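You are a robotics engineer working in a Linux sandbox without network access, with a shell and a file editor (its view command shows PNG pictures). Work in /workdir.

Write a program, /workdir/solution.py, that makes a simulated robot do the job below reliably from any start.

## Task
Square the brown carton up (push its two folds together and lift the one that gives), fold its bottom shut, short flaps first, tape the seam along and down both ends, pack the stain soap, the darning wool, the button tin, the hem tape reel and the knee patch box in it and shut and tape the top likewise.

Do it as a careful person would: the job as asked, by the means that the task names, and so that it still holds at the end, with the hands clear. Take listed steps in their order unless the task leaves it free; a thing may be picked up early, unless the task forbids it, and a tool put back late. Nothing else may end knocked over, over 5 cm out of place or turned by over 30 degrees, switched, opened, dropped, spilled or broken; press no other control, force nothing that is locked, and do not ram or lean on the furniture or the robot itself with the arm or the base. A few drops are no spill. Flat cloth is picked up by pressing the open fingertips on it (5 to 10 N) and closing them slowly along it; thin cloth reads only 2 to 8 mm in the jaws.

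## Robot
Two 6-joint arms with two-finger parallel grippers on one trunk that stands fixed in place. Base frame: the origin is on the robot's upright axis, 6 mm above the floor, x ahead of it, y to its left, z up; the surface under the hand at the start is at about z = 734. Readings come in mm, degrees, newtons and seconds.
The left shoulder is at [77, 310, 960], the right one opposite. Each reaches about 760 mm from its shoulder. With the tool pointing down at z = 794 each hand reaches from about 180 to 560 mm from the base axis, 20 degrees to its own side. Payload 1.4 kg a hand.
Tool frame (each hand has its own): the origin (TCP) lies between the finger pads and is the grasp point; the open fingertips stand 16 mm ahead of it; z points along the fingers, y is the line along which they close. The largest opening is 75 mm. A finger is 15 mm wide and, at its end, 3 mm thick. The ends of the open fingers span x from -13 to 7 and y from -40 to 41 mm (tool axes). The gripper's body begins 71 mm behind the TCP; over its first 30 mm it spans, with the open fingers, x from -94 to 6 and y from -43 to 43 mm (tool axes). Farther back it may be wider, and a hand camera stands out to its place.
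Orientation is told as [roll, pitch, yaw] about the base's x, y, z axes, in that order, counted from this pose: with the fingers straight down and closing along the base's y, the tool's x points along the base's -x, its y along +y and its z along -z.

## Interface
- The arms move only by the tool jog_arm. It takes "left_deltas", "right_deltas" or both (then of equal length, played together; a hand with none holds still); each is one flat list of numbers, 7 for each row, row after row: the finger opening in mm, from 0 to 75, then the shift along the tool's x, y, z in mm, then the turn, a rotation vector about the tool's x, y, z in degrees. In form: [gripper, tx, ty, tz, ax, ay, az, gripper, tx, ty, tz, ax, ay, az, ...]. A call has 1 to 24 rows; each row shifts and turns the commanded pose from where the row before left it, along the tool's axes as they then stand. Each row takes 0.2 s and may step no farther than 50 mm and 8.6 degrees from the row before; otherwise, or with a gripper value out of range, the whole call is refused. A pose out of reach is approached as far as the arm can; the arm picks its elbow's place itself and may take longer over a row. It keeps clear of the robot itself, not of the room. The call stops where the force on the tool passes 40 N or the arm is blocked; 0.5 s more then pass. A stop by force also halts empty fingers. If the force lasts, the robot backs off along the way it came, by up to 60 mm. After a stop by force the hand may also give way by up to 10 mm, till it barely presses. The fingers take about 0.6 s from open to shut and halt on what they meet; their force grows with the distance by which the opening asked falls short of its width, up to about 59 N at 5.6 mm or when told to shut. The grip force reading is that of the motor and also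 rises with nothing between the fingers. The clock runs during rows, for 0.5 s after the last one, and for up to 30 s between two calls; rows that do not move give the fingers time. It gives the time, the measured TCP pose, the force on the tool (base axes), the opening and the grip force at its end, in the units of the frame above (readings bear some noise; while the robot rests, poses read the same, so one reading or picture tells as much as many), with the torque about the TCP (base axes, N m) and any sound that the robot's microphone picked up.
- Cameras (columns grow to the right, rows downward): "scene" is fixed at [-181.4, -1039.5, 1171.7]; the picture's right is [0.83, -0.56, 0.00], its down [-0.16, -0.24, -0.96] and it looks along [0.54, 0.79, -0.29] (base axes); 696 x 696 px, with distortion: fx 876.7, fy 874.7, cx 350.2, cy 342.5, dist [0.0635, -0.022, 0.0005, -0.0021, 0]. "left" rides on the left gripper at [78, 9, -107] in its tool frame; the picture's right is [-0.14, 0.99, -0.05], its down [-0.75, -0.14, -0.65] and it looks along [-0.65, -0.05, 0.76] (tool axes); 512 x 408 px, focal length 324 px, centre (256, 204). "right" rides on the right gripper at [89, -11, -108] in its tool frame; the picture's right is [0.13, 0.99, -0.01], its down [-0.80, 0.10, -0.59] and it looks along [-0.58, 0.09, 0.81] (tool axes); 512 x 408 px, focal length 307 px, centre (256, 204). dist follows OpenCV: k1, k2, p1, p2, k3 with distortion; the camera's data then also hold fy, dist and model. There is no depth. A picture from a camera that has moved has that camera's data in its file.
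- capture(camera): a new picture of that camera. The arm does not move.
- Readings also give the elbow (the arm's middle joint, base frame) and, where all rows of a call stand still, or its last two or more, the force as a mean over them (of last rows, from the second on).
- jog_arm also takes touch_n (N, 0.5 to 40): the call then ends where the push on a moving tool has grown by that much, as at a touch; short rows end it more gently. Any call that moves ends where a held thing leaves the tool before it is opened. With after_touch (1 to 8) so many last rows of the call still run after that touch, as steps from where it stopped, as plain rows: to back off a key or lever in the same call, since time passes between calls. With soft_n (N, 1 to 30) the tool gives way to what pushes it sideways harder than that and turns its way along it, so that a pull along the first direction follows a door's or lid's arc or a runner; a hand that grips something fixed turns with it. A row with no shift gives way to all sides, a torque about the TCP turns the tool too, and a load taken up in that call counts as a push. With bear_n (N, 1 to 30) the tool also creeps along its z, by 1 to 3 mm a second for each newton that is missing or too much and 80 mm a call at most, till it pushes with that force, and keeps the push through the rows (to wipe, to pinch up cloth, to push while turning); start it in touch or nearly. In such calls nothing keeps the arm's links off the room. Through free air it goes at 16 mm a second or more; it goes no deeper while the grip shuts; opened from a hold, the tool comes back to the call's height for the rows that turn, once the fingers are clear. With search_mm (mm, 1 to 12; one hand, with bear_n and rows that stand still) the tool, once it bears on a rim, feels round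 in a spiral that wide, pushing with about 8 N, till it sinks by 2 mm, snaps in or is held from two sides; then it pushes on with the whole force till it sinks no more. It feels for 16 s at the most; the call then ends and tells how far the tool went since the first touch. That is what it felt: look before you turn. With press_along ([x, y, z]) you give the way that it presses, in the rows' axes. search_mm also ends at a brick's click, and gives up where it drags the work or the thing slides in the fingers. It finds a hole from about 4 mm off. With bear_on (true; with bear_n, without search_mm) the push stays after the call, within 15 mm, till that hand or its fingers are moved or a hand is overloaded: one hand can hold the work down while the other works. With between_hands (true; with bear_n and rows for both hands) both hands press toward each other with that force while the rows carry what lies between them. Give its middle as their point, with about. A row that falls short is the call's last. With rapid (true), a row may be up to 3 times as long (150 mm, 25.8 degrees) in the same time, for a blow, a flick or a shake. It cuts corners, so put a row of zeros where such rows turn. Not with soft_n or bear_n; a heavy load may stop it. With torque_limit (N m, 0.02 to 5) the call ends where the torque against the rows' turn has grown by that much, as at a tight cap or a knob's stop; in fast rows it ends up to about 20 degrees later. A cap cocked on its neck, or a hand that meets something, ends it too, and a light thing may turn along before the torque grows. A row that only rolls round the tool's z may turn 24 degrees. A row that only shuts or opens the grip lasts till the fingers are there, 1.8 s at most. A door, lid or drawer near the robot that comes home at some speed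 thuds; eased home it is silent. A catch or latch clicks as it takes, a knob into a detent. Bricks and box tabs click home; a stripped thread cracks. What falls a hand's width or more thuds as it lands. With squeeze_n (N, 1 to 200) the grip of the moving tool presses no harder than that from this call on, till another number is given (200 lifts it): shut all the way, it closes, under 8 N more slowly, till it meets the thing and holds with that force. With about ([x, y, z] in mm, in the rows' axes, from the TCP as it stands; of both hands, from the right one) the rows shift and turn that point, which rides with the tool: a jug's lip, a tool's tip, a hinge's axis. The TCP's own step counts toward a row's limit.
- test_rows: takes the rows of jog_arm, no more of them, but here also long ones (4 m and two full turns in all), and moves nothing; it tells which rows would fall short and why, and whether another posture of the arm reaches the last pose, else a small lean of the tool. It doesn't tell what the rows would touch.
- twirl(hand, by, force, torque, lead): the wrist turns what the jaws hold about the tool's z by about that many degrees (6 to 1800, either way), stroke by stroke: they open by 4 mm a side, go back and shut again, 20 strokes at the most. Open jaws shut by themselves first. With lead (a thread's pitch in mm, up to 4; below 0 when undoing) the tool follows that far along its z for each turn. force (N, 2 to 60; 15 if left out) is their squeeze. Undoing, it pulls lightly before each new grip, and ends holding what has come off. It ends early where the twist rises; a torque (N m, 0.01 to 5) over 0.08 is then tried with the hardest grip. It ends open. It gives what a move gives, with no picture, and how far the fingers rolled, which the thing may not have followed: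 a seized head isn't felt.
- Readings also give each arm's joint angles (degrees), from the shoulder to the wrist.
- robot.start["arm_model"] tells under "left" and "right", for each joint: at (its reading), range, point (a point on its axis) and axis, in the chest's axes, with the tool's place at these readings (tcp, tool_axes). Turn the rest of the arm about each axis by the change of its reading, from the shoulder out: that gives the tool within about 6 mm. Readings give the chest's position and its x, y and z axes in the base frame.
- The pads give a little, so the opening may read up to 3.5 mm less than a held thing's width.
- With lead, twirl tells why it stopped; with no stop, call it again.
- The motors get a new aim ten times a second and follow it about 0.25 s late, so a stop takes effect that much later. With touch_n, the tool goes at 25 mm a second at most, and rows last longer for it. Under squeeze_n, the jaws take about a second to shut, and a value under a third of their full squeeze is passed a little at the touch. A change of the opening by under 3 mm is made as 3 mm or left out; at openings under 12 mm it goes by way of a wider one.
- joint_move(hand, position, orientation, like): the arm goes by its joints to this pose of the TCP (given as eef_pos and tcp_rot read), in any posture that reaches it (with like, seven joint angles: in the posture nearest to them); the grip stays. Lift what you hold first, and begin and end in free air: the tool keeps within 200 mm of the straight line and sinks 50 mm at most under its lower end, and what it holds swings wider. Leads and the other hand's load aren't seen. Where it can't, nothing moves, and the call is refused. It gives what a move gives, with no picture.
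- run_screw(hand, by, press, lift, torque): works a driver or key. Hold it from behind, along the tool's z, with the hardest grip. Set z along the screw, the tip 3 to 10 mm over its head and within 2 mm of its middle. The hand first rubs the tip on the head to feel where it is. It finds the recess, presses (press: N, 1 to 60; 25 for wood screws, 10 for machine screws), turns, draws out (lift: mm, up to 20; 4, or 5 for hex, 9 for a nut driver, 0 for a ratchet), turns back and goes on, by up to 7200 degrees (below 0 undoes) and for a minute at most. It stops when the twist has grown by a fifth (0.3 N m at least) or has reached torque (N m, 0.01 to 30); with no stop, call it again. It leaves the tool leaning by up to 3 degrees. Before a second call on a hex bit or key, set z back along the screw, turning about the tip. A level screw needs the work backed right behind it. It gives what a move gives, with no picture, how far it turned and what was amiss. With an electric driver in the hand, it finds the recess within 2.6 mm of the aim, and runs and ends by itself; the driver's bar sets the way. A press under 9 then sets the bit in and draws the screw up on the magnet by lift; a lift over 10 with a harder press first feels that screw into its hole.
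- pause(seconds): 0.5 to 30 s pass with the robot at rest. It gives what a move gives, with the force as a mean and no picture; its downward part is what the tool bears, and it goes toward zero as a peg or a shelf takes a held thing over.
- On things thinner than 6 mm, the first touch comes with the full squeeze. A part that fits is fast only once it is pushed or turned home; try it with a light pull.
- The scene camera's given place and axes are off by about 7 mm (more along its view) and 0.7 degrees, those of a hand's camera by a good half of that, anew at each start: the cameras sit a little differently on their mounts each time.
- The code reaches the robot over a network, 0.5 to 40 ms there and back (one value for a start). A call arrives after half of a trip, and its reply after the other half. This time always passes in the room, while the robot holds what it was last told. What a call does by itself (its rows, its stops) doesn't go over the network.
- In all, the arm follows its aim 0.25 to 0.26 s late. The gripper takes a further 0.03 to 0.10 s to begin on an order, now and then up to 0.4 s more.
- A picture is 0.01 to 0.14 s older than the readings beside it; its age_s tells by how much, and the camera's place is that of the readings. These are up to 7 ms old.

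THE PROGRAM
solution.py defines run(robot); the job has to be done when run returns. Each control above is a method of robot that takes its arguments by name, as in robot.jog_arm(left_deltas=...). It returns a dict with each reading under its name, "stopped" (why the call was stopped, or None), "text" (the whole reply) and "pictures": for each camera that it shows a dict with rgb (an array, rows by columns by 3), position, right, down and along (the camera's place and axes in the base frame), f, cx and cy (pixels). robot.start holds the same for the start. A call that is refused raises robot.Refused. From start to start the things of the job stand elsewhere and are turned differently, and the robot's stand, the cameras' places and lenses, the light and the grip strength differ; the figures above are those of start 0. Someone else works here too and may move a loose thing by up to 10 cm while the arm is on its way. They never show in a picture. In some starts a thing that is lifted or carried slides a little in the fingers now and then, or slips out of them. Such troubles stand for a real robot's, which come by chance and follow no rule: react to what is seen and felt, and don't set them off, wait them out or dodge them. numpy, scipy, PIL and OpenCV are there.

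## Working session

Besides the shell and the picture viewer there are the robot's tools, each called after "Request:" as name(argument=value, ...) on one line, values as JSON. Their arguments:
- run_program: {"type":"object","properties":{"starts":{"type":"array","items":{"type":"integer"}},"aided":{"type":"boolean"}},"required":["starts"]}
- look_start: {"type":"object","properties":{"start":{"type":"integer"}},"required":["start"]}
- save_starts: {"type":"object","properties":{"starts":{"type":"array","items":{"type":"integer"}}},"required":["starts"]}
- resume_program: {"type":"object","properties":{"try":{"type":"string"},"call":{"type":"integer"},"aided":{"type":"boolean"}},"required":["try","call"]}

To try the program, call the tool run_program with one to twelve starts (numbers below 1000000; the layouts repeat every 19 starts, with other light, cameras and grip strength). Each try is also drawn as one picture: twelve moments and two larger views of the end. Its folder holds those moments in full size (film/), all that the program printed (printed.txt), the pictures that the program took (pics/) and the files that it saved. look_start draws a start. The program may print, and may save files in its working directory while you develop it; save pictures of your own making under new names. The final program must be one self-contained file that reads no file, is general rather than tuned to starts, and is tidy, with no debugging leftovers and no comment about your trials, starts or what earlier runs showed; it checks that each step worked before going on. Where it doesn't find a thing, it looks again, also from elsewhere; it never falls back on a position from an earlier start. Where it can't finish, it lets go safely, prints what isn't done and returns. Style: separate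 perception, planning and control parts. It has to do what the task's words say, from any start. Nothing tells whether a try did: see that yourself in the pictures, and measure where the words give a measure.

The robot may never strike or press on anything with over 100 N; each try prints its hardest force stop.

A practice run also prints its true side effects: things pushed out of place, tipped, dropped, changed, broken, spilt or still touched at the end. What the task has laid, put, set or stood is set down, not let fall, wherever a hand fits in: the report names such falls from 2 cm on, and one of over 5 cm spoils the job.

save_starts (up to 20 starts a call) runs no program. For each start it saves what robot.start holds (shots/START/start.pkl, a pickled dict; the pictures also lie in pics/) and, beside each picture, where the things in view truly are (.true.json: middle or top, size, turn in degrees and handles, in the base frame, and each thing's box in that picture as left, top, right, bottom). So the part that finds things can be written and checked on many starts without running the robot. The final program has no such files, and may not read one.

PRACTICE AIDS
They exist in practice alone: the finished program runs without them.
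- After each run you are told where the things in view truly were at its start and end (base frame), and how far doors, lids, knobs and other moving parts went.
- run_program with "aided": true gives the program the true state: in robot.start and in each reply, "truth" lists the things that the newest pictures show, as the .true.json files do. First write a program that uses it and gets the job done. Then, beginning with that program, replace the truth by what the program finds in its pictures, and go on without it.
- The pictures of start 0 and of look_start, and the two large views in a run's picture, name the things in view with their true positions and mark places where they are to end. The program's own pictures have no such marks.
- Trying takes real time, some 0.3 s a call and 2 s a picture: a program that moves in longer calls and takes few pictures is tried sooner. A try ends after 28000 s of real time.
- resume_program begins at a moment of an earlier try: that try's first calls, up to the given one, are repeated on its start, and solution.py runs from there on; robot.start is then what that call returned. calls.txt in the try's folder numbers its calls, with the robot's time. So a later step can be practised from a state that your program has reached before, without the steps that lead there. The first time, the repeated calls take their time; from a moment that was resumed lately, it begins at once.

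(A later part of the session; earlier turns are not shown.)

View /workdir/view/a.png

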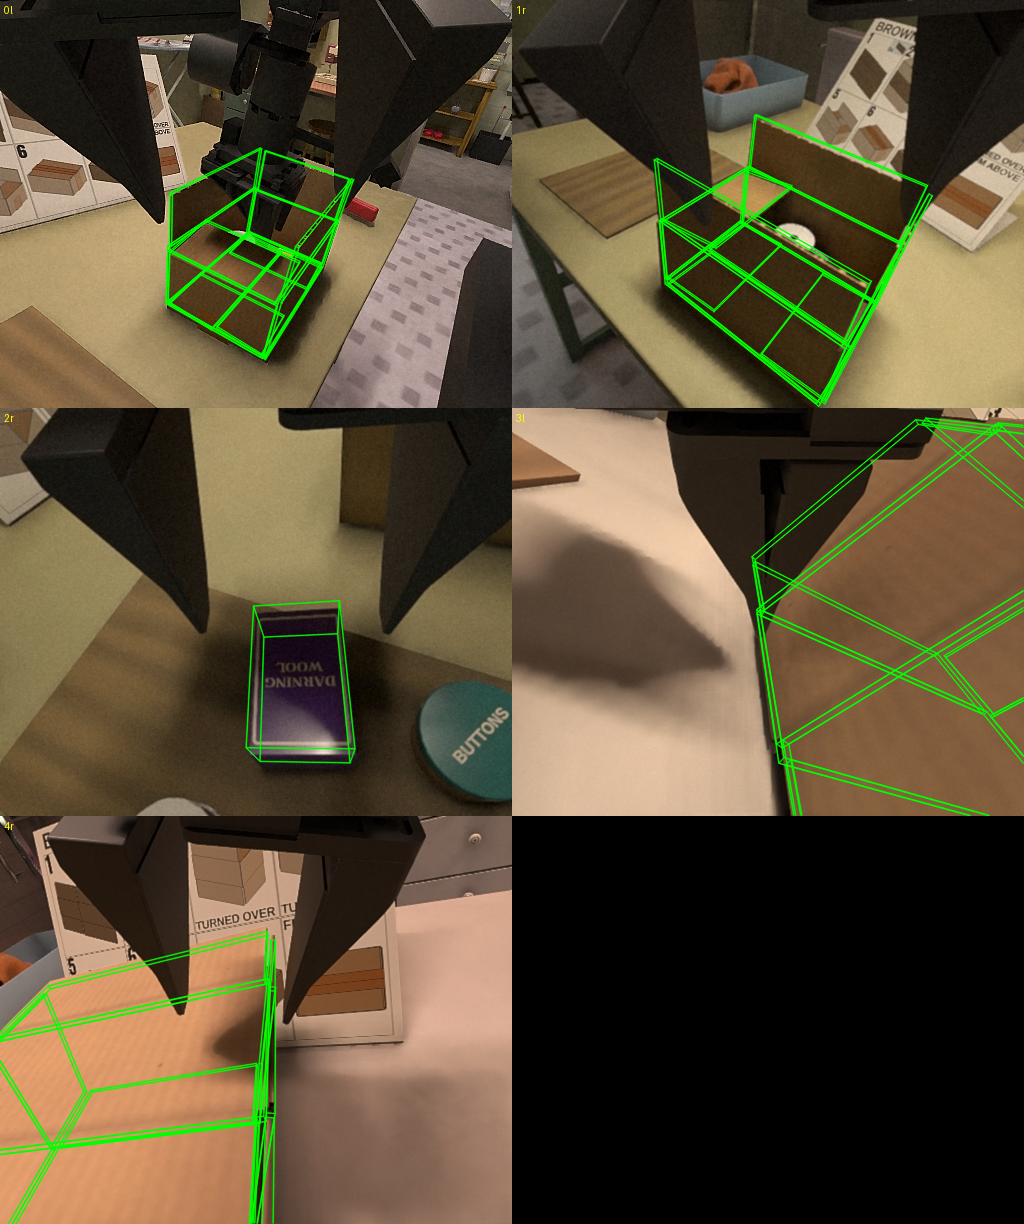

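```bash
cd /workdir; wc -l src/*.py; cat src/00_head.py src/10_arm.py src/20_things.py
```

```text
   173 src/00_head.py
   103 src/10_arm.py
   185 src/20_things.py
   158 src/30_cameras.py
   184 src/35_fitting.py
   137 src/40_finding.py
    73 src/50_paths.py
   539 src/55_plans.py
   210 src/70_control.py
   177 src/75_bench.py
   227 src/80_carton.py
   155 src/82_things.py
    87 src/90_job.py
  2408 total
"""Square, close, tape, pack and seal a carton with a two-armed robot.

Units are mm, degrees and newtons. Poses are 4 x 4 matrices in the base frame;
most functions also take stacks of them.
"""
from collections import namedtuple
from contextlib import suppress
from dataclasses import dataclass, replace
from functools import cache, cached_property, partial
from itertools import compress, product

import cv2
import numpy as np
from scipy.spatial.transform import Rotation

# ============================================================== geometry

X, Y, Z = np.eye(3)
inv = np.linalg.inv


def vec(*parts):
    return np.stack(np.broadcast_arrays(*parts), -1).astype(float)


def norm(v):
    return np.linalg.norm(v, axis=-1)


def unit(v):
    return v / norm(v)[..., None]


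def cos(angle):
    return np.cos(np.radians(angle))


def sin(angle):
    return np.sin(np.radians(angle))


def atan2(y, x):
    return np.degrees(np.arctan2(y, x))


def acos(x):
    return np.degrees(np.arccos(np.clip(x, -1, 1)))


def wrap(angle, period=360):
    return (angle + period / 2) % period - period / 2


def shift(*v):
    """Pose that shifts by a vector, or by x, y, z."""
    v = np.asarray(v[0], float) if len(v) == 1 else vec(*v)
    pose = np.tile(np.eye(4), v.shape[:-1] + (1, 1))
    pose[..., :3, 3] = v
    return pose


def turn(axis, angle):
    """Pose that turns about the axis 'x', 'y' or 'z'."""
    i, j = {'x': (1, 2), 'y': (2, 0), 'z': (0, 1)}[axis]
    pose = np.tile(np.eye(4), np.shape(angle) + (1, 1))
    pose[..., i, i] = pose[..., j, j] = cos(angle)
    pose[..., j, i] = sin(angle)
    pose[..., i, j] = -pose[..., j, i]
    return pose


def spin(rotvec):
    """Pose that turns by a rotation vector."""
    rotvec = np.array(rotvec, float)
    pose = np.tile(np.eye(4), rotvec.shape[:-1] + (1, 1))
    axes = Rotation.from_rotvec(rotvec.reshape(-1, 3), degrees=True).as_matrix()
    pose[..., :3, :3] = axes.reshape(rotvec.shape + (3,))
    return pose


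def rotvec_of(pose):
    axes = np.array(pose[..., :3, :3]).reshape(-1, 3, 3)
    return Rotation.from_matrix(axes).as_rotvec(degrees=True).reshape(pose.shape[:-2] + (3,))


def frame(origin, z, x):
    """Pose with its z along z and its x as near to x as can be."""
    origin, z, x = np.broadcast_arrays(origin, z, x)
    z = unit(z)
    y = unit(np.cross(z, x))
    pose = shift(origin)
    pose[..., :3, :3] = np.stack([np.cross(y, z), y, z], -1)
    return pose


def place(pose):
    return pose[..., :3, 3]


def axis(pose, name):
    return pose[..., :3, 'xyz'.index(name)]


def heading(pose):
    return atan2(pose[..., 1, 0], pose[..., 0, 0])


def apply(pose, points):
    """One point, or rows of points, carried from the pose's frame into the outer one."""
    points = np.asarray(points, float)
    if points.ndim == 1:
        return pose[..., :3, :3] @ points + place(pose)
    return points @ np.swapaxes(pose[..., :3, :3], -1, -2) + pose[..., None, :3, 3]


def between(a, b, s):
    """Poses at the fractions s of the straight way from a to b."""
    s = np.asarray(s, float)[..., None]
    return shift(s * (place(b) - place(a))) @ a @ spin(s * rotvec_of(inv(a) @ b))


def level(pose, height=None):
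    """The pose without its lean, at its own height or another."""
    return shift(*place(pose)[:2], pose[2, 3] if height is None else height) @ turn('z', heading(pose))


def over(value, limit):
    return np.maximum(value - limit, 0)


def at_most(v, size):
    return v * size / max(norm(v), size)


Block = namedtuple('Block', 'pose half paint drum', defaults=(None, False))
CORNERS = np.array(list(product((-1, 1), repeat=3)))


def corners_of(blocks):
    return np.concatenate([apply(block.pose, CORNERS * block.half) for block in blocks], -2)


def block_distance(points, blocks):
    """Signed distance from each point to the nearest block; a drum is round about its z."""
    x, y, z = np.ascontiguousarray(np.moveaxis(points, -1, 0), np.float32)
    nearest = np.full(x.shape, np.inf, np.float32)
    for pose, half, _, drum in blocks:
        back = np.moveaxis(np.float32(inv(pose)), (-2, -1), (0, 1))[..., None]
        u, v, w = (np.abs(a * x + b * y + c * z + d) for a, b, c, d in back[:3])
        if drum:
            u, v = np.sqrt(u * u + v * v), 0 * v
        u, v, w = u - float(half[0]), v - float(half[1]), w - float(half[2])
        outside = np.sqrt(over(u, 0)**2 + over(v, 0)**2 + over(w, 0)**2)
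        nearest = np.minimum(nearest, outside + np.minimum(np.maximum(np.maximum(u, v), w), 0))
    return nearest


def best_of(score, spread, start=0, rounds=8, count=120):
    """Parameters with the highest score, and that score, by a narrowing random search."""
    rng = np.random.default_rng(0)
    spread = np.array(spread, float)
    kept = np.atleast_2d(start + 0 * spread)
    for k in range(rounds):
        size = count * (3 if k == 0 else 1)
        trials = kept[rng.integers(len(kept), size=size)] + rng.normal(size=(size, len(spread))) * spread * .62**k
        trials = np.r_[kept, trials]
        scores = score(trials)
        kept = trials[np.argsort(-scores)[:rounds + 1 - k]]
    return kept[0], scores.max()


class Trouble(Exception):
    """A step that could not be done."""
# ============================================================== model: arms

HANDS = ('left', 'right')
OTHER = {'left': 'right', 'right': 'left'}
MOUNTED = {'left': vec(60, 300, 960), 'right': vec(60, -300, 960)}
SHOULDER, ZERO = dict(MOUNTED), {hand: np.zeros(6) for hand in HANDS}       # set by the calibration
LINKS = (((0, 0, 0), 'z'), ((20, 0, 0), 'y'), ((0, 0, 264), 'y'),
         ((245, 0, 60), 'y'), ((74, 0, 0), 'z'), ((0, 0, 0), 'x'))
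FLANGE = shift(166.3, 0, -44) @ turn('y', 90)
LOWEST = vec(-140, -88, -66, -88, -88, -118)
HIGHEST = vec(140, 118, 85, 88, 88, 118)
STIFFNESS = np.radians(vec(80, 80, 80, 10, 10, 10))    # N m for each degree of lag
FRICTION = vec(.45, .45, .45, 1.05, 1, .85)            # lag that overcomes a joint's friction
DRAG = vec(.13, .13, .12, .4, .2, 0)                   # more of that lag for each N m of load
FLEX = vec(0, .03, .02, .35, .25, .3)                  # unread bending, degrees for each N m
PLAY = vec(.18, .15, .15, .06, .18, 0)                 # unread backlash
TIP = vec(-6, 0, 16)                                   # shut fingertips, in the tool frame
BODY = [Block(shift(-28, 0, 660), vec(200, 447, 200)), Block(shift(-40, 0, 1300), vec(60, 40, 500)),
        Block(shift(60, 300, 920), vec(55, 55, 100)), Block(shift(60, -300, 920), vec(55, 55, 100))]


def chain(hand, q):
    """Poses of the six joints and of the tool."""
    poses = [shift(SHOULDER[hand])]
    for k, (offset, name) in enumerate(LINKS):
        poses.append(poses[-1] @ shift(offset) @ turn(name, q[..., k] + ZERO[hand][k]))
    return poses[1:] + [poses[-1] @ FLANGE]


def forward(hand, q):
    return chain(hand, q)[-1]


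def inverse(hand, tool):
    """Joint angles with the elbow up; beyond reach the elbow is past its range."""
    wrist = tool @ inv(FLANGE)
    w = place(wrist) - SHOULDER[hand]
    q1 = atan2(w[..., 1], w[..., 0])
    m = turn('z', -q1) @ wrist
    pitch = atan2(-m[..., 2, 0], m[..., 0, 0])
    q5 = 90 - acos(m[..., 1, 0])
    q6 = atan2(-m[..., 1, 2], m[..., 1, 1])
    out = norm(w[..., :2]) - 20 - 74 * cos(pitch)
    up = w[..., 2] + 74 * sin(pitch)
    upper, fore, span = 264, np.hypot(245, 60), np.hypot(out, up)
    q2 = 90 - atan2(up, out) - acos((upper**2 + span**2 - fore**2) / (2 * upper * span))
    q3 = 90 + atan2(60, 245) - acos((upper**2 + fore**2 - span**2) / (2 * upper * fore))
    q3 = q3 - np.maximum(span - upper - fore, 0)
    return vec(q1, q2, q3, pitch - q2 - q3, q5, q6) - ZERO[hand]


def told_tool(hand, q):
    """The tool's pose as the robot reckons it, without the calibration."""
    return shift(MOUNTED[hand] - SHOULDER[hand]) @ forward(hand, q - ZERO[hand])


def told_joints(hand, tool):
    return inverse(hand, shift(SHOULDER[hand] - MOUNTED[hand]) @ tool) + ZERO[hand]


def joint_room(q):
    return np.minimum(q - LOWEST, HIGHEST - q).min(-1)


def levers(poses, point):
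    """Joint torques (6 x 3, N m) of unit forces at a point."""
    return np.stack([np.cross(axis(pose, name), point - place(pose))
                     for pose, (_, name) in zip(poses, LINKS)], -2) / 1000


def gravity(poses):
    """Joint torques of the arm's own weight."""
    at = [place(pose) for pose in poses]
    weights = (((at[1] + at[2]) / 2, 12.8), ((at[2] + at[3]) / 2, 8.8), (at[4], 4.4),
               (apply(poses[5], (40, 0, 0)), 3.9), (apply(poses[6], (-30, 0, -90)), 6.9))
    return -sum(weight * levers(poses, point)[..., 2] * (np.arange(6) <= link)
                for link, (point, weight) in enumerate(weights, 1))


def true_joints(hand, read, lag):
    """Joint angles of the links, given those of the motors and their lag behind the command."""
    torque = gravity(chain(hand, read)) - STIFFNESS * lag
    return read + FLEX * torque + PLAY * np.tanh(torque / vec(.2, .2, .2, .05, .05, .05))


def hand_balls(hand, opening):
    """Balls (x, y, z, radius) that cover a hand and its camera, in the tool frame."""
    finger = [(-3, 1, 11, 4), (-7, 3, -15, 8), (-14, 5, -38, 13), (-10, 5, -60, 14), (-42, 5, -58, 14)]
    balls = [(x, side * (opening / 2 + y), z, r) for side in (1, -1) for x, y, z, r in finger]
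    balls += [(x, y, -80, 12) for x in (-84, -58, -31, -4) for y in (-33, 0, 33)]
    balls += [(x, 0, x / 6 - 132, 8) for x in (5, 23, 41, 59)]
    balls += [(-44, 0, -120, 32), (-44, 0, -166, 36), (89, 8 if hand == 'left' else -8, -116, 19)]
    return np.array(balls, float)


def arm_balls(hand, q, carried):
    """Centres and radii of balls that cover the arm and the balls that its tool carries."""
    poses = chain(hand, q)
    shoulder, elbow, wrist = (place(pose) for pose in poses[1:4])
    motor = apply(poses[4], [(0, 0, 46), (21, 0, 75), (-21, 0, 75), (0, 21, 75), (0, -21, 75)])
    links = [*(wrist + s * (elbow - wrist) for s in (0, .25, .5, .75, 1)), .6 * elbow + .4 * shoulder]
    centres = np.concatenate([apply(poses[6], carried[:, :3]), motor, np.stack(links, -2)], -2)
    return centres, np.r_[carried[:, 3], 33, 14, 14, 14, 14, 40, 38, 38, 45, 55, 45]
# ============================================================== model: things

LENGTH, WIDTH, HEIGHT, FLAP, BOARD = 220, 150, 101.4, 75, 3.5
SHORT, LONG = (0, 2), (1, 3)
CARTON, GUN, TRAY = 'carton', 'tape gun', 'tray'


@dataclass(frozen=True)
class Carton:
    """Frame at the middle of the walls, x along the long ones, z toward the end being worked on.

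    Walls 0 to 3 face +x, +y, -x, -y. A flap's angle is 0 in line with its wall and 90 when shut.
    """
    pose: np.ndarray
    corner: float = 90.0
    upper: tuple = (0, 0, 0, 0)
    lower: tuple = (0, 0, 0, 0)
    taped: bool = False
    name = CARTON

    def wall(self, k):
        """Frame in the middle of a wall: y outward, z as the carton's."""
        side = WIDTH / 2 * vec(cos(self.corner), sin(self.corner), 0)
        own = shift(side) if k % 2 else shift(LENGTH / 2, 0, 0) @ turn('z', self.corner - 180)
        return self.pose @ turn('z', 180 * (k // 2)) @ own @ shift(0, BOARD / 2, 0)

    def flap(self, k, angle=None, lower=False):
        """Frame on the middle of a flap's crease: y out of its outer face, z toward its free edge."""
        if angle is None:
            angle = (self.lower if lower else self.upper)[k]
        rise = HEIGHT / 2 - (0 if k % 2 else 4)
        return self.wall(k) @ turn('y', 180 * lower) @ shift(0, 0, rise) @ turn('x', angle)

    def wall_block(self, k):
        half = vec(LENGTH, BOARD, HEIGHT) / 2 if k % 2 else vec(WIDTH, BOARD, HEIGHT - 8) / 2
        return Block(self.wall(k), half, 'card')

    def flap_block(self, k, angle=None, lower=False):
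        return Block(self.flap(k, angle, lower) @ shift(0, 0, FLAP / 2),
                     vec((LENGTH if k % 2 else WIDTH) / 2 - 3, BOARD / 2, FLAP / 2), 'card')

    def blocks(self, without=()):
        return ([self.wall_block(k) for k in range(4)]
                + [self.flap_block(k, lower=True) for k in range(4)]
                + [self.flap_block(k) for k in range(4) if k not in without])

    def folded(self, flaps, angle):
        return replace(self, upper=tuple(angle if k in flaps else a for k, a in enumerate(self.upper)))

    @property
    def shut(self):
        """Only tape keeps the long flaps this far down."""
        return min(self.upper[k] for k in LONG) > 78

    def moved(self, pose):
        return replace(self, pose=pose)

    def other_end(self):
        """The same carton, told from its other end."""
        def mirrored(angles):
            return angles[2], angles[1], angles[0], angles[3]
        return Carton(self.pose @ turn('y', 180), 180 - self.corner, mirrored(self.lower), mirrored(self.upper))

    @property
    def left_fold(self):
        """While it lies on its side: frame under the left fold, x to the right fold, z up."""
        along, up = LENGTH / 2 + WIDTH / 2 * cos(self.corner), BOARD + WIDTH / 2 * sin(self.corner)
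        return self.pose @ turn('x', -90) @ shift(-along, 0, -up)

    def lying(self, left_fold, corner):
        carton = replace(self, pose=np.eye(4), corner=corner)
        return carton.moved(left_fold @ inv(carton.left_fold))

    @property
    def lid(self):
        """Frame on the middle of the shut long flaps, x along the seam toward the robot."""
        return self.pose @ shift(0, 0, (HEIGHT + BOARD) / 2) @ turn('z', 180 * (self.pose[..., 0, 0] > 0))


# The tape gun lies on its side: x runs from the handle to the roller, z up.
HANDLE, ROLL, ROLLER = vec(-93.5, -17.2, 0), vec(38.5, 7.5, 0), vec(141.5, -50.5, 0)
ROLLER_RADIUS = 12
GOODS = ('stain soap', 'darning wool', 'button tin', 'hem tape reel', 'knee patch box')
SHAPES = {
    GUN: [Block(shift(HANDLE), vec(60, 9.5, 16), 'red'), Block(shift(ROLL), vec(54, 54, 23), 'tape', True),
          Block(shift(ROLL), vec(37, 37, 24), 'red', True), Block(shift(ROLLER), vec(12, 12, 26), None, True),
          Block(shift(118, -32, 0), vec(20, 14, 29))],
    TRAY: [Block(np.eye(4), vec(145, 95, 3), 'wood')],
    'stain soap': [Block(np.eye(4), vec(75, 45, 28) / 2, 'yellow')],
    'darning wool': [Block(np.eye(4), vec(80, 50, 40) / 2, 'purple')],
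    'button tin': [Block(np.eye(4), vec(54, 54, 27) / 2, 'teal', True)],
    'hem tape reel': [Block(np.eye(4), vec(50, 50, 28) / 2, 'white', True)],
    'knee patch box': [Block(np.eye(4), vec(70, 45, 22) / 2, 'green')],
}


@dataclass(frozen=True)
class Thing:
    """A rigid thing; the goods are gripped across their y."""
    name: str
    pose: np.ndarray

    @property
    def half(self):
        return np.max([block.half for block in SHAPES[self.name]], 0)

    @property
    def handle(self):
        return place(SHAPES[self.name][0].pose)

    @property
    def round(self):
        return SHAPES[self.name][0].drum

    @property
    def width(self):
        return 2 * SHAPES[self.name][0].half[1]

    @property
    def weight(self):
        return 4.4 if self.name == GUN else .5

    @property
    def squeeze(self):
        return 200 if self.name == GUN else 22

    def moved(self, pose):
        return replace(self, pose=pose)

    def blocks(self):
        return [block._replace(pose=self.pose @ block.pose) for block in SHAPES[self.name]]

    def balls(self):
        """Balls that roughly fill the thing."""
        balls = []
        for pose, half, _, drum in self.blocks():
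            radius = min(half.min(), 14)
            ring = np.arange(0, 360, 60)
            spots = np.r_[vec(cos(ring), sin(ring), 1), vec(sin(ring), cos(ring), -1)] if drum else CORNERS
            centres = apply(pose, np.unique((spots * (half - radius) / 2).round() * 2, axis=0))
            balls += [(*centre, radius) for centre in centres]
        return np.array(balls)


class Scene:
    """Where everything is believed to be, and where the work is done."""

    def __init__(self, floor, carton, things, palette=None):
        self.floor, self.carton, self.things, self.palette = floor, carton, things, palette
        self.doubts = []        # other ways in which the carton may stand, till it is seen again
        far = max(570, corners_of(carton.blocks())[:, 0].max()) + 70
        self.backdrop = Block(shift(far, 0, floor) @ turn('y', 25) @ shift(200, 0, 0), vec(200, 900, 330))
        tray_side = corners_of(things[TRAY].blocks())[:, 1].min()
        line = min(tray_side - 110, -170)
        self.sideways = 425, min(tray_side - 150, -195), -85
        self.upturned = 445, line, -13

    def blocks(self, without=None):
        """All but the carton."""
        bodies = [thing for name, thing in self.things.items() if name != without] + self.doubts
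        return [self.backdrop] + [block for body in bodies for block in body.blocks()]

    def screens(self, without=CARTON):
        """The solid parts that may hide something from a camera."""
        return [block for body in (self.carton, *self.things.values()) for block in body.blocks()
                if block.paint and body.name not in (without, TRAY)]

    def standing(self, carton, x, y, yaw):
        """The carton upright on the table at that place."""
        carton = carton.moved(shift(x, y, 0) @ turn('z', yaw))
        return carton.moved(shift(0, 0, self.floor - corners_of(carton.blocks())[:, 2].min()) @ carton.pose)

    def resting(self, thing):
        """The thing level on the table, or on the tray, the carton's bottom or packed goods if it is over them."""
        def within(body, half):
            return (np.abs(apply(inv(level(body.pose)), place(thing.pose)))[:2] < half[:2]).all()

        tray = self.things[TRAY]
        rise = 2 * max(tray.half[2] * within(tray, tray.half), BOARD * within(self.carton, vec(LENGTH, WIDTH) / 2))
        tops = [other.pose[2, 3] + other.half[2] for other in self.things.values()
                if other.name != thing.name and self.holds(other) and within(other, other.half + 14)]
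        return thing.moved(level(thing.pose, max([self.floor + rise, *tops]) + thing.half[2]))

    def holds(self, thing):
        return (np.abs(apply(inv(self.carton.pose), place(thing.pose))) < vec(LENGTH, WIDTH, HEIGHT) / 2).all()
```

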